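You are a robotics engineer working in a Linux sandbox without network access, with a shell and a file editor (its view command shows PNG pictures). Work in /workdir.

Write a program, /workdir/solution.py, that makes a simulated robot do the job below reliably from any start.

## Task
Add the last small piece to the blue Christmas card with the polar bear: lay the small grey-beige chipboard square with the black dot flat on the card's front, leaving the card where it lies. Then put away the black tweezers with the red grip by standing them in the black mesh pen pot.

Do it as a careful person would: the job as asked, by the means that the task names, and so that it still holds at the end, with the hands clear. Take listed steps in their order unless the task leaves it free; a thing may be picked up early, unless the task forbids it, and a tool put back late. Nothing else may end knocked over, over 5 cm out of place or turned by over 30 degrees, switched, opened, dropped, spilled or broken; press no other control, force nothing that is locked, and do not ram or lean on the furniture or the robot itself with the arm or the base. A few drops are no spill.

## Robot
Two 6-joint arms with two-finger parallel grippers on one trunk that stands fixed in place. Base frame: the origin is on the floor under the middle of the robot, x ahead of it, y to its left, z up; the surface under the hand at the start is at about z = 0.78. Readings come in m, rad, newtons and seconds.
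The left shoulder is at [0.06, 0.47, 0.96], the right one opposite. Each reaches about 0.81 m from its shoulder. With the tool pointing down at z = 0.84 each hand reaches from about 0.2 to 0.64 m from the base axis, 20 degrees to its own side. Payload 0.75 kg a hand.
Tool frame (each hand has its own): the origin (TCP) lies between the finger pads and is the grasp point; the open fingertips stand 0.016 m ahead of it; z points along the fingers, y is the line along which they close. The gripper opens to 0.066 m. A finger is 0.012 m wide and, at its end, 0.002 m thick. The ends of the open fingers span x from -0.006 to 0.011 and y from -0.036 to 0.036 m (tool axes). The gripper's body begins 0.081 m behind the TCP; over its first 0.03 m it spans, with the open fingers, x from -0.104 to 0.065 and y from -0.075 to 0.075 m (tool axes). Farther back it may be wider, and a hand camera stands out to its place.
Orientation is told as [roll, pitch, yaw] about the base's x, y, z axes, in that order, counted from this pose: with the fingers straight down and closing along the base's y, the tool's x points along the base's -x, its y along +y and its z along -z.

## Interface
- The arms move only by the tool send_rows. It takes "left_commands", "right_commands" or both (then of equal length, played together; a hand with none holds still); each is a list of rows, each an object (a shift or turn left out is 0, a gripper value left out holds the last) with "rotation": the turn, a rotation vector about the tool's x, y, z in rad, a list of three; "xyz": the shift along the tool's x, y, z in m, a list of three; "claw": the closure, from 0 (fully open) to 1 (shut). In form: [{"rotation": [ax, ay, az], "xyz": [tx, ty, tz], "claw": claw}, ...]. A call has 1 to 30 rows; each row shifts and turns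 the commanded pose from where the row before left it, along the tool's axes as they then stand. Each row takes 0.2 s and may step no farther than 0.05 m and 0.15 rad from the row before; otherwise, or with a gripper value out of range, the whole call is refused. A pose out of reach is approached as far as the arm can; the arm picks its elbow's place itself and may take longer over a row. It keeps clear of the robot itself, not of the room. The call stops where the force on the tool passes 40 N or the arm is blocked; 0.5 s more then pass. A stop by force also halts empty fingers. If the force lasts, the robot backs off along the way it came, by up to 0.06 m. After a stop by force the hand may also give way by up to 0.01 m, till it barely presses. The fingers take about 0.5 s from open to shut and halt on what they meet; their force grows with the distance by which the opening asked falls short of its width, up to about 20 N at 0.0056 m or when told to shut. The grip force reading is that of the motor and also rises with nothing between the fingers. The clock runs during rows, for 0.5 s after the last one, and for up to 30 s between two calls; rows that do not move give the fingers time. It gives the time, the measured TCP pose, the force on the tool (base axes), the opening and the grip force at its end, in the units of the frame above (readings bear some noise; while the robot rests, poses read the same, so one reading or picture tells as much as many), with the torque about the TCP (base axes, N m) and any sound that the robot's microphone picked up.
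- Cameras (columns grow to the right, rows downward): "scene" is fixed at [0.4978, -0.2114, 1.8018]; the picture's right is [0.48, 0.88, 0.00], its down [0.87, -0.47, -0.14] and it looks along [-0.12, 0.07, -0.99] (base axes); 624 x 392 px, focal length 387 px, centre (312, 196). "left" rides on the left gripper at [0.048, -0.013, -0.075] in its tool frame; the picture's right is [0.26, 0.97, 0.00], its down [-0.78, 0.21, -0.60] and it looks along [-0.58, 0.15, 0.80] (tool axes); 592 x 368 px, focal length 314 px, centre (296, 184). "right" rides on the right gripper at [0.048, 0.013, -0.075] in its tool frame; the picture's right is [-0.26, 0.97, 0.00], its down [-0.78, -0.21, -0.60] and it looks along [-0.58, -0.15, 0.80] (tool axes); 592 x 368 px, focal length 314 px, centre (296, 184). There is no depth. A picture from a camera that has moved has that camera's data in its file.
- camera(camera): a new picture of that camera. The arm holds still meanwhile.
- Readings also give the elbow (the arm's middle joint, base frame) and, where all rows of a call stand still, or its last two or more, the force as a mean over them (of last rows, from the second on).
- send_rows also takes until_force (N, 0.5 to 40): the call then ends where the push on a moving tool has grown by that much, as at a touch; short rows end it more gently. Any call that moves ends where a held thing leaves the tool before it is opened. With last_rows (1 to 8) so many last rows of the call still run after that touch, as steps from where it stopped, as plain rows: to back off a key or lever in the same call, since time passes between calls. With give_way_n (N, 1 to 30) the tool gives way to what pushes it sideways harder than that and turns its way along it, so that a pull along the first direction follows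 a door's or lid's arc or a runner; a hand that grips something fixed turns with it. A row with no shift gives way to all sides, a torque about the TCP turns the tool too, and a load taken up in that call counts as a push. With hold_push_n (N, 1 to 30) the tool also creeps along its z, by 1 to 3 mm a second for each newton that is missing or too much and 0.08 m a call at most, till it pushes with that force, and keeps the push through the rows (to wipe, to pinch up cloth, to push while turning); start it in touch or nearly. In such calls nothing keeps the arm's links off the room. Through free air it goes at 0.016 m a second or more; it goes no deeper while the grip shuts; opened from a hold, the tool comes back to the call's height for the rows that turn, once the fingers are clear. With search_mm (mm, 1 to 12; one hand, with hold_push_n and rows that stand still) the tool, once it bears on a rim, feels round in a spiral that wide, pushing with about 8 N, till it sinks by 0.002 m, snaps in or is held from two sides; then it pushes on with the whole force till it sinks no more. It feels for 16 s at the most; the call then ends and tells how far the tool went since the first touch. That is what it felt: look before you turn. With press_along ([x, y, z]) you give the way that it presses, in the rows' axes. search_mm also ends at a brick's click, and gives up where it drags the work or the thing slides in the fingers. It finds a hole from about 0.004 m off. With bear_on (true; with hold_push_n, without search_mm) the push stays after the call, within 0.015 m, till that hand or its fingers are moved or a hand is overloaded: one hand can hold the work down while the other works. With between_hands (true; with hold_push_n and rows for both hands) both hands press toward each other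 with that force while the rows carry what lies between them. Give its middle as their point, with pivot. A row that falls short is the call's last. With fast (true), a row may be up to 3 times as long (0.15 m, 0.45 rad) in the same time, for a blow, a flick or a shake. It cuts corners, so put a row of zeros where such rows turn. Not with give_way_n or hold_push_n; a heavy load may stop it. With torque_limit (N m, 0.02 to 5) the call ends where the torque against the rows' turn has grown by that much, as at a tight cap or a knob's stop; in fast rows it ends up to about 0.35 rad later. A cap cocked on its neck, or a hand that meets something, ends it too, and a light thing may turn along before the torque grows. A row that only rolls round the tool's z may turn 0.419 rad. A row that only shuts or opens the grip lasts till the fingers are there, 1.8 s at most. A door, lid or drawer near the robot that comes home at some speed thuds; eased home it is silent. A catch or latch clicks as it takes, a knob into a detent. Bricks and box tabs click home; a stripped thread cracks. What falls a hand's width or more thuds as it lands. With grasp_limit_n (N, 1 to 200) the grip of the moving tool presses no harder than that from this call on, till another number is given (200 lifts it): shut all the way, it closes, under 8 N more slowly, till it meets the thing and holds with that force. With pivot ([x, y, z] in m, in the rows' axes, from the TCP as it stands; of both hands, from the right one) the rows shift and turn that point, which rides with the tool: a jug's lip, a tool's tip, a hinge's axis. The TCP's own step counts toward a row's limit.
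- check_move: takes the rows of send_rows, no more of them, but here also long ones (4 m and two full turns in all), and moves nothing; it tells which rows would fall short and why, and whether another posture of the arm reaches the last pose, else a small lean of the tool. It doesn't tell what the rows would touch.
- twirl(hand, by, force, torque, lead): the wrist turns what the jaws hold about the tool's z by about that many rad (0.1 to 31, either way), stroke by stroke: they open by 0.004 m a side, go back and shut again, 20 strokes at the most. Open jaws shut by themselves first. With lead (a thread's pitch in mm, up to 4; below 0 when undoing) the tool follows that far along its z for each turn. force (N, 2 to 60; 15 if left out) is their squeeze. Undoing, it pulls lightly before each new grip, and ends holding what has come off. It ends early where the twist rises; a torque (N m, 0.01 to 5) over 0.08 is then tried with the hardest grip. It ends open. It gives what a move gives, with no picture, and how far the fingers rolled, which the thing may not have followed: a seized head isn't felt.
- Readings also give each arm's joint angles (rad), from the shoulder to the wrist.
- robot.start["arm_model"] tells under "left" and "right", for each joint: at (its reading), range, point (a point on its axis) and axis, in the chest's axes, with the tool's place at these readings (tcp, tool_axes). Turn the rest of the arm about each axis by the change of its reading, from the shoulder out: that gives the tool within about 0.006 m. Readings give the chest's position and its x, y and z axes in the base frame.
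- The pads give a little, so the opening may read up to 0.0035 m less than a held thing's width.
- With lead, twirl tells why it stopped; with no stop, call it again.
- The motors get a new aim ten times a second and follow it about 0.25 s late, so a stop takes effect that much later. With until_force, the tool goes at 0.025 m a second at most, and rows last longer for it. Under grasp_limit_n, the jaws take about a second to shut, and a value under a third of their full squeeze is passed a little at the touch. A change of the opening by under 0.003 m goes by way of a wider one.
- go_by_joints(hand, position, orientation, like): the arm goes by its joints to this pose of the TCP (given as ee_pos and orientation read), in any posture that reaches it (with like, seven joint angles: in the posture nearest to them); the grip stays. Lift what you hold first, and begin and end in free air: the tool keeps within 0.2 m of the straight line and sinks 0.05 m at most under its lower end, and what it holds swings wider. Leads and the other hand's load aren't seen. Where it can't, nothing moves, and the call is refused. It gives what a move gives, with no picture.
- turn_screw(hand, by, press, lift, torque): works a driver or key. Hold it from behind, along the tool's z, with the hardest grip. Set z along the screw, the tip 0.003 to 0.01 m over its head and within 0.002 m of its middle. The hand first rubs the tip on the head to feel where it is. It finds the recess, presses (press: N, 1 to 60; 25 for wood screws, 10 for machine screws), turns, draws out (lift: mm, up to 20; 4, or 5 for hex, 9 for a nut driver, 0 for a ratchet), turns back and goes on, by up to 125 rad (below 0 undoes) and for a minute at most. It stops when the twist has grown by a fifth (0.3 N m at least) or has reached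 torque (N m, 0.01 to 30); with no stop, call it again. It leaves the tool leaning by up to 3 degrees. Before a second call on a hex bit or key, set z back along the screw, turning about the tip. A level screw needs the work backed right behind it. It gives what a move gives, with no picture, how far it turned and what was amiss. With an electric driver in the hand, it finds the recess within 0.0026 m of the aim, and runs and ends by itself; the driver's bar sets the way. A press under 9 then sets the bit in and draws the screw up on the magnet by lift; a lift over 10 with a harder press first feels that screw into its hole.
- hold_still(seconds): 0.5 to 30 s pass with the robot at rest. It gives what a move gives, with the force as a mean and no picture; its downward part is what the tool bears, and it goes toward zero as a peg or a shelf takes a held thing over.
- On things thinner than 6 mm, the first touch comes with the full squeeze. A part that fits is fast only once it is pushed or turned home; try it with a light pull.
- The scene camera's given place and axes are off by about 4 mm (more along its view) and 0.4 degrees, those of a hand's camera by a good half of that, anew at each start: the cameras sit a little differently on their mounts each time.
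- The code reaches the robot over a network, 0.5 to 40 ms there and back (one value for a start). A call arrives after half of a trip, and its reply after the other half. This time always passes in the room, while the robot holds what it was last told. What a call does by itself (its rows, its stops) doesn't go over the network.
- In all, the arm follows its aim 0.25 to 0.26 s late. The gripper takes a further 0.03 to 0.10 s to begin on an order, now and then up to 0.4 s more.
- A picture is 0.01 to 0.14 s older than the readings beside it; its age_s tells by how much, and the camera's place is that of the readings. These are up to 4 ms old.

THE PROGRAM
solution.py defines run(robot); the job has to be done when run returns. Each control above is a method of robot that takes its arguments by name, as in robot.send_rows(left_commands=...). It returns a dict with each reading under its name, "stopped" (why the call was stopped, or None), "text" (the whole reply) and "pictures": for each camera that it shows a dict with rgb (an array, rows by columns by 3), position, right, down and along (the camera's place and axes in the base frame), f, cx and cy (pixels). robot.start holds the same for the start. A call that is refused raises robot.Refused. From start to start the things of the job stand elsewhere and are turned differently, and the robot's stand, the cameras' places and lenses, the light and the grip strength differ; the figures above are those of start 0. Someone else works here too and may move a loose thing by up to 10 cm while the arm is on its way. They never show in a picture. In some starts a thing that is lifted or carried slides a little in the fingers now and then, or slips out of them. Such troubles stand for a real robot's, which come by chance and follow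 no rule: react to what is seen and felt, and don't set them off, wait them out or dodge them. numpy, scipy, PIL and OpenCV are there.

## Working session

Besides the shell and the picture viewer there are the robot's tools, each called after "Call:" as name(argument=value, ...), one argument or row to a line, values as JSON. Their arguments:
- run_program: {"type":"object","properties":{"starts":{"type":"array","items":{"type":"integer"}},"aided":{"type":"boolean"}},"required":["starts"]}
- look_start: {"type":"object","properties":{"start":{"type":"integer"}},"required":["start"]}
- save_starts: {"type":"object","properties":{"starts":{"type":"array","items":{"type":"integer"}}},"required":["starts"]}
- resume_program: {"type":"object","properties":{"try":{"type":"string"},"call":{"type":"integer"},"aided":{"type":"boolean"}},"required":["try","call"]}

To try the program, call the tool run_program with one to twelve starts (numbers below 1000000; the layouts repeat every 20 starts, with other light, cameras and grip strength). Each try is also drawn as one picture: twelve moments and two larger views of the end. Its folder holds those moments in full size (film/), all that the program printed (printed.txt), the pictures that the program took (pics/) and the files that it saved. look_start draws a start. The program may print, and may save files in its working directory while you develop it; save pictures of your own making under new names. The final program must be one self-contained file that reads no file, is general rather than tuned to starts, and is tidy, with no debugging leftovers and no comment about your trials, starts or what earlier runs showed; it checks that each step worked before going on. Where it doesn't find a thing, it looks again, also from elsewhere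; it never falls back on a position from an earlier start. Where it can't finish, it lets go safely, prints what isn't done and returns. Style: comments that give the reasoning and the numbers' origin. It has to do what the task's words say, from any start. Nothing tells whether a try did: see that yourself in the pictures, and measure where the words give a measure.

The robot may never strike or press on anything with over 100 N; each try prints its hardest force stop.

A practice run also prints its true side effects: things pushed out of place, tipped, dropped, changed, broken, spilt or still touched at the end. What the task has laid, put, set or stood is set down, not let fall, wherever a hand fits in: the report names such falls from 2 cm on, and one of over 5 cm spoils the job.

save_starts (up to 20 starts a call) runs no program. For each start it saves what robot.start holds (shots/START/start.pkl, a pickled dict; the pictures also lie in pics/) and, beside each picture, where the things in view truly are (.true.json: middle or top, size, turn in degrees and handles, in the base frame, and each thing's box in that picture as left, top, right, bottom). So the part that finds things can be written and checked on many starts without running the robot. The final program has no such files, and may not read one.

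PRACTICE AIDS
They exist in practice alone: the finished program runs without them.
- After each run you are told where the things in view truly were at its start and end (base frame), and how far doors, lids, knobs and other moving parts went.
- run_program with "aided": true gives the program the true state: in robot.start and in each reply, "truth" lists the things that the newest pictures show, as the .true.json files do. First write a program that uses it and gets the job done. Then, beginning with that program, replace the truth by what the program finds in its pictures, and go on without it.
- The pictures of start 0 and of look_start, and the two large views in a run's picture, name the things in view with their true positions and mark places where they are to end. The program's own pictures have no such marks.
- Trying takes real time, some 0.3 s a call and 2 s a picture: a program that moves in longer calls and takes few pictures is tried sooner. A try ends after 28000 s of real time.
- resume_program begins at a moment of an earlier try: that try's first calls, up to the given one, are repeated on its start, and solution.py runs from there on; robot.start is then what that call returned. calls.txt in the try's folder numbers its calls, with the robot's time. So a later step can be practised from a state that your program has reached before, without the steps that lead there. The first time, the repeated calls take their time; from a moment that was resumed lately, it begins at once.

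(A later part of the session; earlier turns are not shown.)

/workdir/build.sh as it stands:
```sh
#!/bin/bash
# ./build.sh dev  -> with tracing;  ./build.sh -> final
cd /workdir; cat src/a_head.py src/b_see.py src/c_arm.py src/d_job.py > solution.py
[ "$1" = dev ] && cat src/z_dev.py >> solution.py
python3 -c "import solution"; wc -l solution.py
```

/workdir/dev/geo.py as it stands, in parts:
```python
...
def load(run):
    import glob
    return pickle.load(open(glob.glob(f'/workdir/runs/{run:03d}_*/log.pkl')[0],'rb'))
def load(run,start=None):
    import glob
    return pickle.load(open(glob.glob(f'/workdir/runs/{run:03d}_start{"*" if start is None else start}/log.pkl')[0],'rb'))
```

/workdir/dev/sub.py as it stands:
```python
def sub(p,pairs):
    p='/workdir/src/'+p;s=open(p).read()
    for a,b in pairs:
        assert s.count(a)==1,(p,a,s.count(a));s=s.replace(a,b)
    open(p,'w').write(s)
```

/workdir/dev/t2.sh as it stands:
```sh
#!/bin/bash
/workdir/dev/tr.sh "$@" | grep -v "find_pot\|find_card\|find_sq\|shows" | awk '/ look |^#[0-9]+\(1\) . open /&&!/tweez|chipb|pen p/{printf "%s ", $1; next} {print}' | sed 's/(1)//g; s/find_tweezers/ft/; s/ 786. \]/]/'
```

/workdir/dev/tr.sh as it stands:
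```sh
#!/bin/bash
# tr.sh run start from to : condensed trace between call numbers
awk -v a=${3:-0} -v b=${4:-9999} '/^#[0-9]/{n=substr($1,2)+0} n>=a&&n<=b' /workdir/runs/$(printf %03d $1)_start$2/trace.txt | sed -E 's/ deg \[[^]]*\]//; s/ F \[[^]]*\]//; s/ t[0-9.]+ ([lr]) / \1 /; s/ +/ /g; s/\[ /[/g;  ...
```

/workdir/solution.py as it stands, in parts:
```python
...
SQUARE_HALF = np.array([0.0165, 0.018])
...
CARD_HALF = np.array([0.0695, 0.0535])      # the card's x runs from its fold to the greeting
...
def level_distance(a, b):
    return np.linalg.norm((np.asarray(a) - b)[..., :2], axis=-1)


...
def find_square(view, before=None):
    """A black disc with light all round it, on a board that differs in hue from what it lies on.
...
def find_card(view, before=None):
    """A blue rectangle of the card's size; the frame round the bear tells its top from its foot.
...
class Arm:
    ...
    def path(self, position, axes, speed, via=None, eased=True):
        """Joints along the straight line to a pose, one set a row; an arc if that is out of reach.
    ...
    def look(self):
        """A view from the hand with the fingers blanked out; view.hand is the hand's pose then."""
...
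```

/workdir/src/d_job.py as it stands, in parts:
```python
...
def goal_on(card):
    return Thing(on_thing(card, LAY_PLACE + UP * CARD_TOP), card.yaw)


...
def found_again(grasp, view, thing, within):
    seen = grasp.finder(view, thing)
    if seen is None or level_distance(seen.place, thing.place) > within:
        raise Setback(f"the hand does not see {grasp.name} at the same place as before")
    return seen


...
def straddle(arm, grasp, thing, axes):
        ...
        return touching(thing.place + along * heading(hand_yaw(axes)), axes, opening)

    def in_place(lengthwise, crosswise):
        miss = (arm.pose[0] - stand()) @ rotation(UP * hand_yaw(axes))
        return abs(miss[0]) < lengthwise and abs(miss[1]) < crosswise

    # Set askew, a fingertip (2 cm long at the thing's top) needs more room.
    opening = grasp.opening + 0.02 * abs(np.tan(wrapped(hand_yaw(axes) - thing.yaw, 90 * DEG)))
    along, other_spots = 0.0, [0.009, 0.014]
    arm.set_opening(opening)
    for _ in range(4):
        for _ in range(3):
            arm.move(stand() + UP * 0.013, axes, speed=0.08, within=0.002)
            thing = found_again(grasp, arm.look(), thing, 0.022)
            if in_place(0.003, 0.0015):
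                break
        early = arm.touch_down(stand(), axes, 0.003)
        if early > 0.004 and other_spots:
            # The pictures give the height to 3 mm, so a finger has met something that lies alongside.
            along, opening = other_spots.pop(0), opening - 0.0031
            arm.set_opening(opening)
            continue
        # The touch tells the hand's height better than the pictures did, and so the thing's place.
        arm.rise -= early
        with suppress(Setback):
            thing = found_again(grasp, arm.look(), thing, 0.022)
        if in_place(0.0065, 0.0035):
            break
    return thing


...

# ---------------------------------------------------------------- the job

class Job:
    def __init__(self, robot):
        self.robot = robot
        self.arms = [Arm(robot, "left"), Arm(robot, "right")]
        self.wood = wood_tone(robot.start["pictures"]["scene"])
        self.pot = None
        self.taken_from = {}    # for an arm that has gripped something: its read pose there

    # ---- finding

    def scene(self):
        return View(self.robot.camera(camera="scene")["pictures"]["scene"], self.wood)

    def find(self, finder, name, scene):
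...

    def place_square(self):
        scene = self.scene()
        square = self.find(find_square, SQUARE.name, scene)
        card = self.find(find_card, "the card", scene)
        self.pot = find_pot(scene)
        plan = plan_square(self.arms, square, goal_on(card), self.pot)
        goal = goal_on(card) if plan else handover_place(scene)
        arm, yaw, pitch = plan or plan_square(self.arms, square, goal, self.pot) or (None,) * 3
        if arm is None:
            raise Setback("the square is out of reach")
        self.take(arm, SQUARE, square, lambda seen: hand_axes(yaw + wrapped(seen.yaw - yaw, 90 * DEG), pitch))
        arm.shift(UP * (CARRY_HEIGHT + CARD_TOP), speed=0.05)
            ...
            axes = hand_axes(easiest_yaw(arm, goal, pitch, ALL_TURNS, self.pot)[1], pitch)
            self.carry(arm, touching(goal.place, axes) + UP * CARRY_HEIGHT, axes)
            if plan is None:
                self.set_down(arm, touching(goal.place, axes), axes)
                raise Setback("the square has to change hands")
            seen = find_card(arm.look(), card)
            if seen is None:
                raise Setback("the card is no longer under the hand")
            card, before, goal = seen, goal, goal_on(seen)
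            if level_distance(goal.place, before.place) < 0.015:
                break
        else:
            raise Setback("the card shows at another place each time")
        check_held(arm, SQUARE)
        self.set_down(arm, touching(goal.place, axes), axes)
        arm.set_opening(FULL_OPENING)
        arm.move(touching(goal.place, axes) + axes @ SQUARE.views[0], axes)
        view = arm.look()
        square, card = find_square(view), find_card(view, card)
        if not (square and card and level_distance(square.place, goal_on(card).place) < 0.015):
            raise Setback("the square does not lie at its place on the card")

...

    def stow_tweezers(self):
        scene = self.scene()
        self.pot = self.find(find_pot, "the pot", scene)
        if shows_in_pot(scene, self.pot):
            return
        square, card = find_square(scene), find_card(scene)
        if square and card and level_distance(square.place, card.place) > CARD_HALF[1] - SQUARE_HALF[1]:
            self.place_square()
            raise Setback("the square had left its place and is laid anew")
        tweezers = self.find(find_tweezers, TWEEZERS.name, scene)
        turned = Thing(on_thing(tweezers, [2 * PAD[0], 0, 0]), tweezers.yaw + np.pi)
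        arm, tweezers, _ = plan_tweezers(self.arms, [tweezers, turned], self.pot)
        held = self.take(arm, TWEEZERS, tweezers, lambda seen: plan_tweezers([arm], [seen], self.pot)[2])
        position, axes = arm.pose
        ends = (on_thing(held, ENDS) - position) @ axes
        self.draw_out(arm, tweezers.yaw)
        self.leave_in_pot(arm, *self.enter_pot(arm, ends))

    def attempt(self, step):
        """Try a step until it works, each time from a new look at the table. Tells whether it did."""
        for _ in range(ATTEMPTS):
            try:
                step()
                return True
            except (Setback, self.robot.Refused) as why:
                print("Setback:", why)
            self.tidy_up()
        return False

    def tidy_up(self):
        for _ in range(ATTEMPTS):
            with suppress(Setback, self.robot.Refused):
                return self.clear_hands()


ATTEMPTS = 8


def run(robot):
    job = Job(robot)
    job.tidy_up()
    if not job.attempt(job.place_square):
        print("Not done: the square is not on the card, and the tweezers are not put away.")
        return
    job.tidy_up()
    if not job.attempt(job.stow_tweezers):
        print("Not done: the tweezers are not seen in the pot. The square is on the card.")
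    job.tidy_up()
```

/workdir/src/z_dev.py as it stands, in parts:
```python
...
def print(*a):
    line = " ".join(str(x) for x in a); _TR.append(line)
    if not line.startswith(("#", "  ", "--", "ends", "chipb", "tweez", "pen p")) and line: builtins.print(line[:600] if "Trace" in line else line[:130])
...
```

Call:
run_program(
  starts=[124,125,126,127,128,129,130,131,132,133,134,135],
  aided=true,
)

```text
start 124: the program ran to its end; ended at 215 s after 133 calls; force stops 0; side effects: none; picture: runs/030_start124/film.png
truly, at the start (base frame, m): chipboard square middle [0.397, 0.176, 0.781], turned -56.0 degrees; tweezers middle [0.688, -0.189, 0.791], turned -99.0 degrees; pen pot middle [0.422, -0.325, 0.829], turned -126.0 degrees; card front middle [0.393, 0.021, 0.782], turned to -0.0 degrees (shut 0.0, open 172.0); ribbon bow middle [0.406, -0.007, 0.786], turned to -0.0 degrees (shut -4.0, open 60.0); ribbon bow middle [0.428, -0.028, 0.783], turned to -4.5 degrees (shut -9.0, open 60.0); pointed paper snowflake middle [0.608, -0.33, 0.786], turned -82.0 degrees; pick cap middle [0.641, -0.229, 0.791], turned 69.0 degrees; feathery paper snowflake middle [0.637, -0.182, 0.786], turned -72.0 degrees; wax pick middle [0.587, 0.013, 0.79], turned 99.0 degrees; pointed paper snowflake middle [0.661, -0.228, 0.786], turned -70.0 degrees; tweezer grip middle [0.686, -0.196, 0.796], turned to -0.0 degrees (shut 0.0, open 4.0)
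truly, at the end (base frame, m): chipboard square middle [0.374, 0.027, 0.785], turned -63.0 degrees; christmas card middle [0.395, 0.02, 0.78], turned 117.0 degrees; tweezers middle [0.418, -0.32, 0.831], turned -172.0 degrees; pen pot middle [0.422, -0.329, 0.829], turned -127.0 degrees; tweezer grip middle [0.417, -0.324, 0.838], turned to -0.0 degrees (shut 0.0, open 4.0); card offcut middle [0.525, 0.594, 0.784], turned -95.0 degrees; card offcut middle [0.525, 0.618, 0.784], turned -91.0 degrees; scrap tray middle [0.525, 0.63, 0.792], turned -90.0 degrees
truly, parts that move: card front turns from 0 (shut) to 172 (open) degrees: -0 at the start, -0 to -0 on the way, -0 at the end; ribbon bow turns from -4 (shut) to 60 (open) degrees: -0 at the start, -0 to -0 on the way, -0 at the end; ribbon bow turns from -9 (shut) to 60 (open) degrees: -4.5 at the start, -4.5 to -4.5 on the way, -4.5 at the end; tweezer grip turns from 0 (shut) to 4 (open) degrees: -0 at the start, -0 to -0 on the way, -0 at the end; sequin box lid turns from 0 (shut) to 150 (open) degrees: -0 at the start, -0 to -0 on the way, -0 at the end; ribbon bow turns from -4 (shut) to 60 (open) degrees: 0 at the start, 0 to 0.1 on the way, 0.1 at the end; ribbon bow turns from -9 (shut) to 60 (open) degrees: -4.1 at the start, -4.5 to -4.1 on the way, -4.5 at the end; ribbon bow turns from -9 (shut) to 60 (open) degrees: -4.5 at the start, -4.5 to -4.5 on the way, -4.5 at the end
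Setback: stopped in row 4 (left hand): the held thing left the tool; the commanded pose is now the measured one
Setback: stopped in row 15 (right hand): the held thing left the tool; the commanded pose is now the measured one

start 125: the program ran to its end; ended at 127 s after 70 calls; force stops 0; side effects: none; picture: runs/030_start125/film.png
truly, at the start (base frame, m): chipboard square middle [0.388, 0.221, 0.781], turned 165.0 degrees; tweezers middle [0.688, -0.189, 0.791], turned -99.0 degrees; pen pot middle [0.441, -0.239, 0.829], turned -70.0 degrees; ribbon bow middle [0.347, -0.086, 0.783], turned to -4.5 degrees (shut -9.0, open 60.0); ribbon bow middle [0.372, -0.069, 0.786], turned to -0.0 degrees (shut -4.0, open 60.0); card front middle [0.402, -0.063, 0.782], turned to -0.0 degrees (shut 0.0, open 172.0); wax pick middle [0.587, 0.013, 0.79], turned 99.0 degrees; feathery paper snowflake middle [0.637, -0.182, 0.786], turned -72.0 degrees; pick cap middle [0.641, -0.229, 0.791], turned 69.0 degrees; pointed paper snowflake middle [0.608, -0.33, 0.786], turned -82.0 degrees; pointed paper snowflake middle [0.661, -0.228, 0.786], turned -70.0 degrees
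truly, at the end (base frame, m): chipboard square middle [0.405, -0.034, 0.785], turned -163.0 degrees; tweezers middle [0.439, -0.236, 0.83], turned 142.0 degrees; pen pot middle [0.441, -0.239, 0.829], turned -70.0 degrees; tweezer grip middle [0.438, -0.238, 0.839], turned to -0.0 degrees (shut 0.0, open 4.0)
truly, parts that move: ribbon bow turns from -9 (shut) to 60 (open) degrees: -4.5 at the start, -4.5 to -4 on the way, -4.5 at the end; ribbon bow turns from -4 (shut) to 60 (open) degrees: -0 at the start, -0 to 0.2 on the way, 0.2 at the end; card front turns from 0 (shut) to 172 (open) degrees: -0 at the start, -0 to -0 on the way, -0 at the end; tweezer grip turns from 0 (shut) to 4 (open) degrees: -0 at the start, -0 to -0 on the way, -0 at the end; sequin box lid turns from 0 (shut) to 150 (open) degrees: -0 at the start, -0 to -0 on the way, -0 at the end

start 126: the program ran to its end; ended at 113 s after 63 calls; force stops 0; side effects: none; picture: runs/030_start126/film.png
truly, at the start (base frame, m): chipboard square middle [0.379, 0.224, 0.781], turned -124.0 degrees; tweezers middle [0.688, -0.189, 0.791], turned -99.0 degrees; pen pot middle [0.442, -0.39, 0.829], turned -121.0 degrees; card front middle [0.384, 0.0, 0.782], turned to -0.0 degrees (shut 0.0, open 172.0); ribbon bow middle [0.412, 0.015, 0.786], turned to -0.0 degrees (shut -4.0, open 60.0); ribbon bow middle [0.431, 0.038, 0.783], turned to -4.5 degrees (shut -9.0, open 60.0); pointed paper snowflake middle [0.608, -0.33, 0.786], turned -82.0 degrees; pick cap middle [0.641, -0.23, 0.791], turned 69.0 degrees; pointed paper snowflake middle [0.661, -0.228, 0.786], turned -70.0 degrees; wax pick middle [0.587, 0.013, 0.79], turned 99.0 degrees; tweezer grip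 middle [0.686, -0.196, 0.796], turned to -0.0 degrees (shut 0.0, open 4.0); gift tag middle [0.639, -0.505, 0.78], turned -94.0 degrees; glue bottle middle [0.73, -0.219, 0.811], turned 0.0 degrees; nozzle cap middle [0.728, -0.147, 0.811], turned -10.0 degrees; gift tag middle [0.687, -0.505, 0.78], turned -89.0 degrees
truly, at the end (base frame, m): chipboard square middle [0.38, -0.015, 0.785], turned -149.0 degrees; tweezers middle [0.431, -0.387, 0.831], turned -107.0 degrees; pen pot middle [0.44, -0.387, 0.829], turned -120.0 degrees; tweezer grip middle [0.435, -0.391, 0.837], turned to -0.0 degrees (shut 0.0, open 4.0); card offcut middle [0.525, 0.594, 0.784], turned -95.0 degrees; scrap tray middle [0.525, 0.63, 0.792], turned -90.0 degrees
truly, parts that move: card front turns from 0 (shut) to 172 (open) degrees: -0 at the start, -0 to -0 on the way, -0 at the end; ribbon bow turns from -4 (shut) to 60 (open) degrees: -0 at the start, -0.2 to 0.3 on the way, 0.3 at the end; ribbon bow turns from -9 (shut) to 60 (open) degrees: -4.5 at the start, -4.5 to -4.4 on the way, -4.4 at the end; tweezer grip turns from 0 (shut) to 4 (open) degrees: -0 at the start, -0 to 0.1 on the way, -0 at the end; ribbon bow turns from -4 (shut) to 60 (open) degrees: -0 at the start, -0 to 0.3 on the way, 0.3 at the end; sequin box lid turns from 0 (shut) to 150 (open) degrees: -0 at the start, -0 to -0 on the way, -0 at the end; ribbon bow turns from -9 (shut) to 60 (open) degrees: -4.2 at the start, -4.5 to -4.2 on the way, -4.5 at the end

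start 127: the program ran to its end; ended at 124 s after 69 calls; force stops 0; side effects: none; picture: runs/030_start127/film.png
truly, at the start (base frame, m): chipboard square middle [0.41, 0.149, 0.781], turned -99.0 degrees; tweezers middle [0.688, -0.139, 0.791], turned -99.0 degrees; pen pot middle [0.324, -0.271, 0.829], turned -122.0 degrees; ribbon bow middle [0.385, -0.04, 0.786], turned to -0.0 degrees (shut -4.0, open 60.0); ribbon bow middle [0.355, -0.04, 0.783], turned to -4.5 degrees (shut -9.0, open 60.0); card front middle [0.413, -0.053, 0.782], turned to -0.0 degrees (shut 0.0, open 172.0); pointed paper snowflake middle [0.608, -0.28, 0.786], turned -82.0 degrees; pick cap middle [0.641, -0.179, 0.791], turned 69.0 degrees; feathery paper snowflake middle [0.637, -0.132, 0.786], turned -72.0 degrees; pointed paper snowflake middle [0.661, -0.178, 0.786], turned -70.0 degrees; wax pick middle [0.587, 0.063, 0.79], turned 99.0 degrees; tweezer grip middle [0.686, -0.146, 0.796], turned to -0.0 degrees (shut 0.0, open 4.0)
truly, at the end (base frame, m): chipboard square middle [0.435, -0.045, 0.785], turned -126.0 degrees; tweezers middle [0.299, -0.279, 0.842], turned -177.0 degrees; pen pot middle [0.324, -0.271, 0.829], turned -122.0 degrees; tweezer grip middle [0.302, -0.277, 0.85], turned to -0.0 degrees (shut 0.0, open 4.0); card offcut middle [0.525, 0.644, 0.784], turned -95.0 degrees; card offcut middle [0.525, 0.668, 0.784], turned -91.0 degrees; scrap tray middle [0.525, 0.68, 0.792], turned -90.0 degrees
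truly, parts that move: ribbon bow turns from -4 (shut) to 60 (open) degrees: -0 at the start, -0 to 0.1 on the way, 0.1 at the end; ribbon bow turns from -9 (shut) to 60 (open) degrees: -4.5 at the start, -4.5 to -4.5 on the way, -4.5 at the end; card front turns from 0 (shut) to 172 (open) degrees: -0 at the start, -0 to -0 on the way, -0 at the end; tweezer grip turns from 0 (shut) to 4 (open) degrees: -0 at the start, -0 to 0.3 on the way, -0 at the end; sequin box lid turns from 0 (shut) to 150 (open) degrees: -0 at the start, -0 to -0 on the way, -0 at the end; ribbon bow turns from -9 (shut) to 60 (open) degrees: -4.4 at the start, -4.5 to -4.4 on the way, -4.5 at the end

start 128: the program ran to its end; ended at 130 s after 67 calls; force stops 0; side effects: none; picture: runs/030_start128/film.png
truly, at the start (base frame, m): chipboard square middle [0.402, 0.107, 0.781], turned 41.0 degrees; tweezers middle [0.688, -0.189, 0.791], turned -99.0 degrees; pen pot middle [0.449, -0.304, 0.829], turned -33.0 degrees; card front middle [0.401, -0.133, 0.782], turned to -0.0 degrees (shut 0.0, open 172.0); ribbon bow middle [0.422, -0.11, 0.786], turned to -0.0 degrees (shut -4.0, open 60.0); ribbon bow middle [0.432, -0.081, 0.783], turned to -4.5 degrees (shut -9.0, open 60.0); pointed paper snowflake middle [0.608, -0.33, 0.786], turned -82.0 degrees; wax pick middle [0.587, 0.013, 0.79], turned 99.0 degrees; pick cap middle [0.641, -0.23, 0.791], turned 69.0 degrees; feathery paper snowflake middle [0.637, -0.182, 0.786], turned -72.0 degrees; pointed paper snowflake middle [0.661, -0.228, 0.786], turned -70.0 degrees; tweezer grip middle [0.686, -0.196, 0.796], turned to -0.0 degrees (shut 0.0, open 4.0)
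truly, at the end (base frame, m): chipboard square middle [0.409, -0.152, 0.785], turned -40.0 degrees; tweezers middle [0.426, -0.302, 0.84], turned -173.0 degrees; pen pot middle [0.449, -0.304, 0.829], turned -33.0 degrees; tweezer grip middle [0.429, -0.304, 0.848], turned to -0.0 degrees (shut 0.0, open 4.0); card offcut middle [0.525, 0.618, 0.784], turned -91.0 degrees; scrap tray middle [0.525, 0.63, 0.792], turned -90.0 degrees; card offcut middle [0.525, 0.642, 0.784], turned -87.0 degrees
truly, parts that move: card front turns from 0 (shut) to 172 (open) degrees: -0 at the start, -0 to -0 on the way, -0 at the end; ribbon bow turns from -4 (shut) to 60 (open) degrees: -0 at the start, -0 to -0 on the way, 0 at the end; ribbon bow turns from -9 (shut) to 60 (open) degrees: -4.5 at the start, -4.5 to -4.5 on the way, -4.5 at the end; tweezer grip turns from 0 (shut) to 4 (open) degrees: -0 at the start, -0 to -0 on the way, -0 at the end; sequin box lid turns from 0 (shut) to 150 (open) degrees: -0 at the start, -0 to -0 on the way, -0 at the end; ribbon bow turns from -9 (shut) to 60 (open) degrees: -3.8 at the start, -4.5 to -3.8 on the way, -4.5 at the end; ribbon bow turns from -4 (shut) to 60 (open) degrees: 0.1 at the start, 0.1 to 0.1 on the way, 0.1 at the end; ribbon bow turns from -4 (shut) to 60 (open) degrees: 0.1 at the start, 0.1 to 0.1 on the way, 0.1 at the end

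start 129: the program ran to its end; ended at 152 s after 90 calls; force stops 0; side effects: none; picture: runs/030_start129/film.png
truly, at the start (base frame, m): chipboard square middle [0.369, 0.217, 0.781], turned 180.0 degrees; tweezers middle [0.688, -0.189, 0.791], turned -99.0 degrees; pen pot middle [0.339, -0.24, 0.829], turned 168.0 degrees; ribbon bow middle [0.38, -0.062, 0.783], turned to -4.5 degrees (shut -9.0, open 60.0); card front middle [0.385, -0.002, 0.782], turned to -0.0 degrees (shut 0.0, open 172.0); ribbon bow middle [0.376, -0.032, 0.786], turned to -0.0 degrees (shut -4.0, open 60.0); wax pick middle [0.587, 0.013, 0.79], turned 99.0 degrees; feathery paper snowflake middle [0.637, -0.182, 0.786], turned -72.0 degrees; pick cap middle [0.641, -0.229, 0.791], turned 69.0 degrees; pointed paper snowflake middle [0.608, -0.33, 0.786], turned -82.0 degrees; pointed paper snowflake middle [0.661, -0.228, 0.786], turned -70.0 degrees
truly, at the end (base frame, m): chipboard square middle [0.37, 0.012, 0.785], turned 164.0 degrees; tweezers middle [0.316, -0.24, 0.84], turned 171.0 degrees; pen pot middle [0.338, -0.24, 0.829], turned 168.0 degrees; tweezer grip middle [0.318, -0.239, 0.849], turned to -0.0 degrees (shut 0.0, open 4.0)
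truly, parts that move: ribbon bow turns from -9 (shut) to 60 (open) degrees: -4.5 at the start, -4.5 to -4.5 on the way, -4.5 at the end; card front turns from 0 (shut) to 172 (open) degrees: -0 at the start, -0 to -0 on the way, -0 at the end; ribbon bow turns from -4 (shut) to 60 (open) degrees: -0 at the start, -0 to -0 on the way, 0 at the end; tweezer grip turns from 0 (shut) to 4 (open) degrees: -0 at the start, -0 to 1 on the way, -0 at the end; sequin box lid turns from 0 (shut) to 150 (open) degrees: -0 at the start, -0 to -0 on the way, -0 at the end; ribbon bow turns from -9 (shut) to 60 (open) degrees: -3.4 at the start, -3.4 to -3.4 on the way, -3.4 at the end; ribbon bow turns from -4 (shut) to 60 (open) degrees: 0.1 at the start, 0.1 to 0.1 on the way, 0.1 at the end; ribbon bow turns from -9 (shut) to 60 (open) degrees: -4.2 at the start, -4.2 to -4.2 on the way, -4.2 at the end
Setback: stopped in row 12 (left hand): the held thing left the tool; the commanded pose is now the measured one

start 130: the program ran to its end; ended at 164 s after 96 calls; force stops 0; side effects: none; picture: runs/030_start130/film.png
truly, at the start (base frame, m): chipboard square middle [0.378, 0.258, 0.781], turned 107.0 degrees; tweezers middle [0.688, -0.139, 0.791], turned -99.0 degrees; pen pot middle [0.428, -0.351, 0.829], turned -8.0 degrees; ribbon bow middle [0.331, 0.125, 0.783], turned to -4.5 degrees (shut -9.0, open 60.0); ribbon bow middle [0.357, 0.107, 0.786], turned to -0.0 degrees (shut -4.0, open 60.0); card front middle [0.373, 0.081, 0.782], turned to -0.0 degrees (shut 0.0, open 172.0); wax pick middle [0.587, 0.063, 0.79], turned 99.0 degrees
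truly, at the end (base frame, m): chipboard square middle [0.392, 0.076, 0.785], turned 127.0 degrees; tweezers middle [0.417, -0.358, 0.831], turned -84.0 degrees; pen pot middle [0.427, -0.354, 0.829], turned -8.0 degrees; tweezer grip middle [0.422, -0.359, 0.838], turned to -0.0 degrees (shut 0.0, open 4.0)
truly, parts that move: ribbon bow turns from -9 (shut) to 60 (open) degrees: -4.5 at the start, -4.5 to -4.2 on the way, -4.2 at the end; ribbon bow turns from -4 (shut) to 60 (open) degrees: -0 at the start, -2.8 to -0 on the way, -2.8 at the end; card front turns from 0 (shut) to 172 (open) degrees: -0 at the start, -0 to -0 on the way, -0 at the end; tweezer grip turns from 0 (shut) to 4 (open) degrees: -0 at the start, -0 to 0.2 on the way, -0 at the end; sequin box lid turns from 0 (shut) to 150 (open) degrees: -0 at the start, -0 to -0 on the way, -0 at the end; ribbon bow turns from -4 (shut) to 60 (open) degrees: -2.8 at the start, -2.8 to -2.8 on the way, -2.8 at the end; ribbon bow turns from -9 (shut) to 60 (open) degrees: -4.1 at the start, -4.1 to -4.1 on the way, -4.1 at the end; ribbon bow turns from -4 (shut) to 60 (open) degrees: -2.8 at the start, -3.1 to -0.6 on the way, -3.1 at the end
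Setback: stopped in row 9 (left hand): the held thing left the tool; the commanded pose is now the measured one

start 131: the program ran to its end; ended at 119 s after 73 calls; force stops 0; side effects: none; picture: runs/030_start131/film.png
truly, at the start (base frame, m): chipboard square middle [0.371, 0.196, 0.781], turned 51.0 degrees; tweezers middle [0.688, -0.189, 0.791], turned -99.0 degrees; pen pot middle [0.385, -0.243, 0.829], turned -127.0 degrees; card front middle [0.377, 0.033, 0.782], turned to -0.0 degrees (shut 0.0, open 172.0); ribbon bow middle [0.382, 0.003, 0.786], turned to -0.0 degrees (shut -4.0, open 60.0); ribbon bow middle [0.399, -0.023, 0.783], turned to -4.5 degrees (shut -9.0, open 60.0); pointed paper snowflake middle [0.608, -0.33, 0.786], turned -82.0 degrees; pick cap middle [0.641, -0.229, 0.791], turned 69.0 degrees; feathery paper snowflake middle [0.637, -0.182, 0.786], turned -72.0 degrees; wax pick middle [0.587, 0.013, 0.79], turned 99.0 degrees; pointed paper snowflake middle [0.661, -0.228, 0.786], turned -70.0 degrees; tweezer grip middle [0.686, -0.196, 0.796], turned to -0.0 degrees (shut 0.0, open 4.0)
truly, at the end (base frame, m): chipboard square middle [0.363, 0.045, 0.785], turned 15.0 degrees; tweezers middle [0.38, -0.235, 0.83], turned -177.0 degrees; pen pot middle [0.383, -0.242, 0.829], turned -127.0 degrees; tweezer grip middle [0.377, -0.24, 0.837], turned to -0.0 degrees (shut 0.0, open 4.0); card offcut middle [0.525, 0.594, 0.784], turned -95.0 degrees; card offcut middle [0.525, 0.618, 0.784], turned -91.0 degrees; scrap tray middle [0.525, 0.63, 0.792], turned -90.0 degrees; card offcut middle [0.525, 0.642, 0.784], turned -87.0 degrees; card offcut middle [0.525, 0.666, 0.784], turned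 -83.0 degrees
truly, parts that move: card front turns from 0 (shut) to 172 (open) degrees: -0 at the start, -0 to -0 on the way, -0 at the end; ribbon bow turns from -4 (shut) to 60 (open) degrees: -0 at the start, -0 to 0.1 on the way, 0.1 at the end; ribbon bow turns from -9 (shut) to 60 (open) degrees: -4.5 at the start, -4.5 to -4.2 on the way, -4.5 at the end; tweezer grip turns from 0 (shut) to 4 (open) degrees: -0 at the start, -0 to -0 on the way, -0 at the end; sequin box lid turns from 0 (shut) to 150 (open) degrees: -0 at the start, -0 to -0 on the way, -0 at the end

start 132: the program ran to its end; ended at 115 s after 64 calls; force stops 0; side effects: none; picture: runs/030_start132/film.png
truly, at the start (base frame, m): chipboard square middle [0.388, 0.224, 0.781], turned 176.0 degrees; tweezers middle [0.688, -0.189, 0.791], turned -99.0 degrees; pen pot middle [0.406, -0.375, 0.829], turned -6.0 degrees; ribbon bow middle [0.375, -0.032, 0.786], turned to -0.0 degrees (shut -4.0, open 60.0); card front middle [0.387, -0.004, 0.782], turned to -0.0 degrees (shut 0.0, open 172.0); ribbon bow middle [0.375, -0.063, 0.783], turned to -4.5 degrees (shut -9.0, open 60.0); wax pick middle [0.587, 0.013, 0.79], turned 99.0 degrees; feathery paper snowflake middle [0.637, -0.182, 0.786], turned -72.0 degrees
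truly, at the end (base frame, m): chipboard square middle [0.379, 0.009, 0.785], turned 159.0 degrees; tweezers middle [0.384, -0.388, 0.841], turned -154.0 degrees; pen pot middle [0.407, -0.377, 0.829], turned -7.0 degrees; tweezer grip middle [0.387, -0.387, 0.849], turned to -0.0 degrees (shut 0.0, open 4.0); card offcut middle [0.525, 0.594, 0.784], turned -95.0 degrees; card offcut middle [0.525, 0.618, 0.784], turned -91.0 degrees; scrap tray middle [0.525, 0.63, 0.792], turned -90.0 degrees; card offcut middle [0.525, 0.642, 0.784], turned -87.0 degrees; card offcut middle [0.525, 0.666, 0.784], turned -83.0 degrees
truly, parts that move: ribbon bow turns from -4 (shut) to 60 (open) degrees: -0 at the start, -4 to -0 on the way, -4 at the end; card front turns from 0 (shut) to 172 (open) degrees: -0 at the start, -0 to -0 on the way, -0 at the end; ribbon bow turns from -9 (shut) to 60 (open) degrees: -4.5 at the start, -4.5 to -4.5 on the way, -4.5 at the end; tweezer grip turns from 0 (shut) to 4 (open) degrees: -0 at the start, -0 to -0 on the way, -0 at the end; sequin box lid turns from 0 (shut) to 150 (open) degrees: -0 at the start, -0 to -0 on the way, -0 at the end; ribbon bow turns from -9 (shut) to 60 (open) degrees: -3.8 at the start, -4.5 to -3.8 on the way, -4.5 at the end; ribbon bow turns from -4 (shut) to 60 (open) degrees: -4 at the start, -4 to -1.9 on the way, -4 at the end; ribbon bow turns from -9 (shut) to 60 (open) degrees: -4.5 at the start, -4.5 to -4.5 on the way, -4.5 at the end

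start 133: the program ran to its end; ended at 116 s after 69 calls; force stops 0; side effects: none; picture: runs/030_start133/film.png
truly, at the start (base frame, m): chipboard square middle [0.378, 0.184, 0.781], turned -26.0 degrees; tweezers middle [0.688, -0.189, 0.791], turned -99.0 degrees; pen pot middle [0.393, -0.297, 0.829], turned 166.0 degrees; ribbon bow middle [0.321, 0.051, 0.783], turned to -4.5 degrees (shut -9.0, open 60.0); ribbon bow middle [0.351, 0.056, 0.786], turned to -0.0 degrees (shut -4.0, open 60.0); card front middle [0.381, 0.048, 0.782], turned to -0.0 degrees (shut 0.0, open 172.0); wax pick middle [0.587, 0.013, 0.79], turned 99.0 degrees; feathery paper snowflake middle [0.637, -0.182, 0.786], turned -72.0 degrees; pick cap middle [0.641, -0.23, 0.791], turned 69.0 degrees; pointed paper snowflake middle [0.608, -0.33, 0.786], turned -82.0 degrees; pointed paper snowflake middle [0.661, -0.228, 0.786], turned -70.0 degrees
truly, at the end (base frame, m): chipboard square middle [0.391, 0.058, 0.785], turned -17.0 degrees; tweezers middle [0.37, -0.299, 0.839], turned -150.0 degrees; pen pot middle [0.393, -0.297, 0.829], turned 166.0 degrees; tweezer grip middle [0.372, -0.303, 0.847], turned to -0.0 degrees (shut 0.0, open 4.0)
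truly, parts that move: ribbon bow turns from -9 (shut) to 60 (open) degrees: -4.5 at the start, -4.5 to -4.1 on the way, -4.5 at the end; ribbon bow turns from -4 (shut) to 60 (open) degrees: -0 at the start, -4 to -0 on the way, -4 at the end; card front turns from 0 (shut) to 172 (open) degrees: -0 at the start, -0 to -0 on the way, -0 at the end; tweezer grip turns from 0 (shut) to 4 (open) degrees: -0 at the start, -0 to -0 on the way, -0 at the end; sequin box lid turns from 0 (shut) to 150 (open) degrees: -0 at the start, -0 to -0 on the way, -0 at the end; ribbon bow turns from -4 (shut) to 60 (open) degrees: -4 at the start, -4 to -4 on the way, -4 at the end

start 134: the program ran to its end; ended at 216 s after 124 calls; force stops 0; side effects: none; picture: runs/030_start134/film.png
truly, at the start (base frame, m): chipboard square middle [0.381, 0.2, 0.781], turned 156.0 degrees; tweezers middle [0.688, -0.189, 0.791], turned -99.0 degrees; pen pot middle [0.363, -0.388, 0.829], turned -135.0 degrees; ribbon bow middle [0.356, 0.071, 0.783], turned to -4.5 degrees (shut -9.0, open 60.0); ribbon bow middle [0.369, 0.043, 0.786], turned to -0.0 degrees (shut -4.0, open 60.0); card front middle [0.371, 0.012, 0.782], turned to -0.0 degrees (shut 0.0, open 172.0); wax pick middle [0.587, 0.013, 0.79], turned 99.0 degrees
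truly, at the end (base frame, m): chipboard square middle [0.387, 0.003, 0.785], turned 95.0 degrees; tweezers middle [0.342, -0.399, 0.841], turned -154.0 degrees; pen pot middle [0.363, -0.388, 0.829], turned -135.0 degrees; tweezer grip middle [0.345, -0.397, 0.849], turned to -0.0 degrees (shut 0.0, open 4.0)
truly, parts that move: ribbon bow turns from -9 (shut) to 60 (open) degrees: -4.5 at the start, -4.5 to -4.2 on the way, -4.5 at the end; ribbon bow turns from -4 (shut) to 60 (open) degrees: -0 at the start, -3.7 to -0 on the way, -3.6 at the end; card front turns from 0 (shut) to 172 (open) degrees: -0 at the start, -0 to -0 on the way, -0 at the end; tweezer grip turns from 0 (shut) to 4 (open) degrees: -0 at the start, -0 to 0.7 on the way, -0 at the end; sequin box lid turns from 0 (shut) to 150 (open) degrees: -0 at the start, -0 to -0 on the way, -0 at the end; ribbon bow turns from -4 (shut) to 60 (open) degrees: -3.6 at the start, -3.6 to -3.6 on the way, -3.6 at the end
Setback: stopped in row 5 (left hand): the held thing left the tool; the commanded pose is now the measured one
Setback: stopped in row 13 (right hand): the held thing left the tool; the commanded pose is now the measured one

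start 135: the program ran to its end; ended at 118 s after 66 calls; force stops 0; side effects: none; picture: runs/030_start135/film.png
truly, at the start (base frame, m): chipboard square middle [0.376, 0.131, 0.781], turned -87.0 degrees; tweezers middle [0.688, -0.189, 0.791], turned -99.0 degrees; pen pot middle [0.325, -0.316, 0.829], turned -51.0 degrees; ribbon bow middle [0.356, -0.03, 0.786], turned to -0.0 degrees (shut -4.0, open 60.0); ribbon bow middle [0.336, -0.053, 0.783], turned to -4.5 degrees (shut -9.0, open 60.0); card front middle [0.384, -0.017, 0.782], turned to -0.0 degrees (shut 0.0, open 172.0); wax pick middle [0.587, 0.013, 0.79], turned 99.0 degrees; pointed paper snowflake middle [0.608, -0.33, 0.786], turned -82.0 degrees; pick cap middle [0.641, -0.23, 0.791], turned 69.0 degrees
truly, at the end (base frame, m): chipboard square middle [0.383, 0.007, 0.785], turned -63.0 degrees; tweezers middle [0.304, -0.318, 0.839], turned -164.0 degrees; pen pot middle [0.325, -0.316, 0.829], turned -51.0 degrees; tweezer grip middle [0.307, -0.318, 0.847], turned to -0.0 degrees (shut 0.0, open 4.0); card offcut middle [0.525, 0.594, 0.784], turned -95.0 degrees; card offcut middle [0.525, 0.618, 0.784], turned -91.0 degrees; scrap tray middle [0.525, 0.63, 0.792], turned -90.0 degrees; card offcut middle [0.525, 0.642, 0.784], turned -87.0 degrees; card offcut middle [0.525, 0.666, 0.784], turned -83.0 degrees
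truly, parts that move: ribbon bow turns from -4 (shut) to 60 (open) degrees: -0 at the start, -0 to 0.1 on the way, 0.1 at the end; ribbon bow turns from -9 (shut) to 60 (open) degrees: -4.5 at the start, -4.5 to -3.9 on the way, -4.5 at the end; card front turns from 0 (shut) to 172 (open) degrees: -0 at the start, -0 to -0 on the way, -0 at the end; tweezer grip turns from 0 (shut) to 4 (open) degrees: -0 at the start, -0 to -0 on the way, -0 at the end; sequin box lid turns from 0 (shut) to 150 (open) degrees: -0 at the start, -0 to -0 on the way, -0 at the end; ribbon bow turns from -4 (shut) to 60 (open) degrees: 0.1 at the start, 0.1 to 0.1 on the way, 0.1 at the end
```

```bash
cd /workdir; cat > dev/endstate.py <<'E'
import sys,glob,pickle,numpy as np
for d in sorted(sum((glob.glob(f'/workdir/runs/{r}_*') for r in sys.argv[1:]),[])):
    L=pickle.load(open(d+'/log.pkl','rb')); last={}; first={}
    for e in L:
        for t in e['r'].get('truth',[]):
            last[t['name']]=t; first.setdefault(t['name'],t)
    c=last['card front']; s=last['chipboard square']; t=last['tweezers']; p=last['pen pot']
    x=np.array(c['centre'])-c['pivot']; x[2]=0; ax=np.array(c['axis']); x-=ax*(x@ax); x/=np.linalg.norm(x); y=np.cross([0,0,1],x)
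    o=np.array(s['centre'])-c['centre']
    print(d[-12:],'sq local',np.round([o@x*1e3,o@y*1e3]),'z',s['centre'][2],'tilt',s['tilt'],'| card moved',np.round(np.linalg.norm(np.subtract(c['centre'],first['card front']['centre']))*1e3),'| tw foot/top',t.get('foot_top_z'),'pot moved',np.round(np.linalg.norm(np.subtract(p['centre'],first['pen pot']['centre']))*1e3))
E
python3 dev/endstate.py 029 030; dev/t2.sh 030 125 2>/dev/null | sed -n 1,30p | cut -c1-200; grep -n "find_card\|find_square" runs/030_start125/trace.txt
```

```text
029_start112 sq local [-15.  12.] z 0.785 tilt 0 | card moved 0.0 | tw foot/top [0.782, 0.899] pot moved 0.0
029_start113 sq local [-13.  11.] z 0.785 tilt 0 | card moved 0.0 | tw foot/top [0.779, 0.895] pot moved 0.0
029_start114 sq local [-14.  11.] z 0.785 tilt 0 | card moved 0.0 | tw foot/top [0.776, 0.885] pot moved 0.0
029_start115 sq local [-15.  10.] z 0.785 tilt 0 | card moved 0.0 | tw foot/top [0.781, 0.897] pot moved 0.0
029_start116 sq local [-10.  12.] z 0.785 tilt 0 | card moved 3.0 | tw foot/top [0.781, 0.902] pot moved 0.0
029_start117 sq local [-1. 20.] z 0.785 tilt 0 | card moved 5.0 | tw foot/top [0.78, 0.896] pot moved 0.0
029_start118 sq local [-10.   9.] z 0.785 tilt 0 | card moved 0.0 | tw foot/top [0.776, 0.885] pot moved 0.0
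029_start119 sq local [-18.  16.] z 0.785 tilt 0 | card moved 1.0 | tw foot/top [0.776, 0.885] pot moved 0.0
029_start120 sq local [-16.  10.] z 0.785 tilt 0 | card moved 0.0 | tw foot/top [0.781, 0.898] pot moved 1.0
029_start121 sq local [-16.  17.] z 0.785 tilt 0 | card moved 1.0 | tw foot/top [0.78, 0.899] pot moved 1.0
029_start122 sq local [-15.  10.] z 0.785 tilt 0 | card moved 1.0 | tw foot/top [0.782, 0.899] pot moved 0.0
029_start123 sq local [-9. 11.] z 0.785 tilt 0 | card moved 0.0 | tw foot/top [0.782, 0.899] pot moved 0.0
030_start124 sq local [-15.  15.] z 0.785 tilt 0 | card moved 1.0 | tw foot/top [0.776, 0.885] pot moved 4.0
030_start125 sq local [-28.   8.] z 0.785 tilt 0 | card moved 1.0 | tw foot/top [0.778, 0.883] pot moved 0.0
030_start126 sq local [-11.  11.] z 0.785 tilt 0 | card moved 0.0 | tw foot/top [0.776, 0.885] pot moved 4.0
030_start127 sq local [-16.  17.] z 0.785 tilt 0 | card moved 0.0 | tw foot/top [0.782, 0.901] pot moved 0.0
030_start128 sq local [-18.  11.] z 0.785 tilt 0 | card moved 1.0 | tw foot/top [0.78, 0.899] pot moved 0.0
030_start129 sq local [-20.  15.] z 0.785 tilt 0 | card moved 6.0 | tw foot/top [0.782, 0.898] pot moved 1.0
030_start130 sq local [-11.  12.] z 0.785 tilt 0 | card moved 4.0 | tw foot/top [0.776, 0.885] pot moved 3.0
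030_start131 sq local [-12.  14.] z 0.785 tilt 0 | card moved 1.0 | tw foot/top [0.776, 0.885] pot moved 2.0
030_start132 sq local [-13.   9.] z 0.785 tilt 0 | card moved 1.0 | tw foot/top [0.782, 0.901] pot moved 2.0
030_start133 sq local [-12.   8.] z 0.785 tilt 1 | card moved 0.0 | tw foot/top [0.779, 0.899] pot moved 0.0
030_start134 sq local [-15.  10.] z 0.785 tilt 0 | card moved 0.0 | tw foot/top [0.782, 0.899] pot moved 0.0
030_start135 sq local [-22.  10.] z 0.785 tilt 0 | card moved 0.0 | tw foot/top [0.781, 0.896] pot moved 0.0
4:    find_square [385.2 216.5 780. ] y166.7
5:    find_card [402. -70. 780.] y284.0
10:    find_square [396.5 199.6 780. ] y169.8
13:    find_square [390.7 209.4 780. ] y171.5
15:    find_square [394.1 221.6 780. ] y165.6
19:    find_square [396.3 222.6 780. ] y165.3
22:    find_square [396.4 222.4 780. ] y165.2
25:    find_square [396.6 219.7 780. ] y165.4
32:    find_card [402. -46. 780.] y287.0
35:    find_card [404. -42. 780.] y287.0
44:    find_square [405.4 -23.2 786. ] y196.2
45:    find_card [404. -52. 780.] y281.0
50:    find_square [402.6 -39.6 786. ] y196.5
51:    find_card [402. -70. 780.] y284.0
```

```bash
cd /workdir; python3 - <<'E'
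import sys; sys.path.insert(0,'/workdir/dev')
from sub import sub
sub('d_job.py',[
("""            # The pictures give the height to 3 mm, so a finger has met something that lies alongside.
""","""            # The pictures give the height to 3 mm, so a finger has met something that lies alongside.
            # The opening narrows by the least step that the gripper takes without widening first.
"""),
("""    along, other_spots = 0.0, [0.009, 0.014]
""","""    # Both the board's sides and the tweezers' pad reach 14 mm or more beyond their middle.
    along, other_spots = 0.0, [0.009, 0.014]
"""),
("""# ---------------------------------------------------------------- the job

class Job:
""","""# ---------------------------------------------------------------- the job

ATTEMPTS = 8    # at each step: enough for several slips and a moved thing


def square_has_left(scene):
    \"\"\"Whether the square shows so far from the card's middle that it may hang over an edge.\"\"\"
    square, card = find_square(scene), find_card(scene)
    return bool(square and card and level_distance(square.place, card.place) > min(CARD_HALF - SQUARE_HALF))


class Job:
    \"\"\"The two steps, with what they share: the arms, the fixed camera and the pot's last place.\"\"\"

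"""),
("""        square, card = find_square(scene), find_card(scene)
        if square and card and level_distance(square.place, card.place) > CARD_HALF[1] - SQUARE_HALF[1]:
            self.place_square()
""","""        if square_has_left(scene):
            self.place_square()
"""),
("""                print("Setback:", why)
            self.tidy_up()
        return False

    def tidy_up(self):
""","""                print("Setback:", why)
            finally:
                self.tidy_up()
        return False

    def tidy_up(self):
        \"\"\"Clear the hands; a slip on the way ends a move, and the clearing then goes on from there.\"\"\"
"""),
("""ATTEMPTS = 8


def run(robot):
    job = Job(robot)
    job.tidy_up()
    if not job.attempt(job.place_square):
        print("Not done: the square is not on the card, and the tweezers are not put away.")
        return
    job.tidy_up()
    if not job.attempt(job.stow_tweezers):
        print("Not done: the tweezers are not seen in the pot. The square is on the card.")
    job.tidy_up()
""","""def run(robot):
    job = Job(robot)
    job.tidy_up()
    if not job.attempt(job.place_square):
        print("Not done: the square is not on the card, and the tweezers are not put away.")
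        return
    if not job.attempt(job.stow_tweezers):
        print("Not done: the tweezers are not seen in the pot.")
    if square_has_left(job.scene()) and not job.attempt(job.place_square):
        print("Not done: the square has left its place on the card.")
"""),
("""    def place_square(self):
        scene = self.scene()
""","""    def place_square(self):
        \"\"\"Take the square by two edges, lay it on the card beside the bow, and see that it lies there.\"\"\"
        scene = self.scene()
"""),
("""    def stow_tweezers(self):
        scene = self.scene()
""","""    def stow_tweezers(self):
        \"\"\"Take the tweezers by their pad, swing them upright and stand them in the pot.\"\"\"
        scene = self.scene()
"""),
("""            card, before, goal = seen, goal, goal_on(seen)
            if level_distance""","""            card, before, goal = seen, goal, goal_on(seen)
            # If the card has been moved, the hand looks again from over its new place.
            if level_distance"""),
("""        square, card = find_square(view), find_card(view, card)
        if not""","""        square, card = find_square(view), find_card(view, card)
        # Within 15 mm of its place, the square is wholly on the card however it is turned.
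        if not"""),
("""        with suppress(Setback):
            thing = found_again(grasp, arm.look(), thing, 0.022)
        if in_place""","""        with suppress(Setback):     # the fingers may hide it by now
            thing = found_again(grasp, arm.look(), thing, 0.022)
        if in_place"""),
])
E
./build.sh; awk 'length>110{print FILENAME": "FNR}' solution.py; python3 -m pyflakes solution.py 2>&1 | head; cat dev/tfuzz.py
```

```text
1337 solution.py
python3.13: No module named pyflakes
import sys,pickle,copy,warnings,traceback
sys.path.insert(0,'/workdir')
warnings.simplefilter('error')
from solution import *
st=pickle.load(open('/workdir/shots/0/start.pkl','rb'))
rng=np.random.default_rng(0)
for cam in ('scene','right','left'):
  pic=st['pictures'][cam]; wood=wood_tone(pic)
  for name,rgb in dict(same=pic['rgb'],black=pic['rgb']*0,white=pic['rgb']*0+255,noise=rng.integers(0,255,pic['rgb'].shape),flip=pic['rgb'][::-1].copy(),nan=None).items():
    v=View(dict(pic,rgb=pic['rgb'] if rgb is None else rgb),wood)
    if rgb is None: v.tones[:]=np.nan
    T=Thing(np.array([.4,-.3,.78]),0.); M=Thing(np.array([.4,-.3,.786]),0.)
    v2=v.moved(v.position,np.eye(3),np.array([.02,0,-.04]))
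    for fn,f in dict(sq=lambda:find_square(v),card=lambda:find_card(v),cardb=lambda:find_card(v,T),pot=lambda:find_pot(v),rim=lambda:find_rim(v,T,.03),tw=lambda:find_tweezers(v),twb=lambda:find_waist(v,T),inpot=lambda:shows_in_pot(v,T),
        lev=lambda:level_error((v,v2),(v.position,v2.position),(T.place,T.place)),levm=lambda:level_error((View(pic,wood),v2),(v.position,v2.position),(np.array([.65,-.1,.786]),)*2),hand=lambda:handover_place(v)).items():
        try: f()
        except Setback: pass
        except BaseException as e: print(cam,name,fn,repr(e)[:100],traceback.extract_tb(e.__traceback__)[2:][0].lineno if len(traceback.extract_tb(e.__traceback__))>2 else '', [fr.name for fr in traceback.extract_tb(e.__traceback__) if 'solution' in fr.filename])
```

```bash
cd /workdir; sed -i 's/find_waist(v,T)/find_tweezers(v,T)/' dev/tfuzz.py; time python3 dev/tfuzz.py; python3 - <<'E'
import ast,re
s=open('/workdir/solution.py').read(); t=ast.parse(s)
names=[]
for n in ast.walk(t):
    if isinstance(n,(ast.FunctionDef,ast.ClassDef)): names.append(n.name)
for n in t.body:
    if isinstance(n,ast.Assign):
        for x in ast.walk(n.targets[0]):
            if isinstance(x,ast.Name): names.append(x.id)
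    if isinstance(n,(ast.Import,ast.ImportFrom)):
        names+= [a.asname or a.name for a in n.names]
print([n for n in set(names) if len(re.findall(r'\b'+n+r'\b',s))<2])
print([l for l in s.splitlines() if re.search(r'#.*\b(start|starts|trial|run|runs|tried|test)\b',l)])
E
./build.sh dev
```

```text
[]
["CARD_HALF = np.array([0.0695, 0.0535])      # the card's x runs from its fold to the greeting", "# of a fingertip and the edges that run back from them, triangulated with the hand's camera."]
1404 solution.pyException ignored in: <_io.FileIO name='/workdir/shots/0/start.pkl' mode='rb' closefd=True>
Traceback (most recent call last):
  File "/workdir/dev/tfuzz.py", line 5, in <module>
    st=pickle.load(open('/workdir/shots/0/start.pkl','rb'))
ResourceWarning: unclosed file <_io.BufferedReader name='/workdir/shots/0/start.pkl'>

real	0m55.929s
user	0m54.990s
sys	0m3.531s
```

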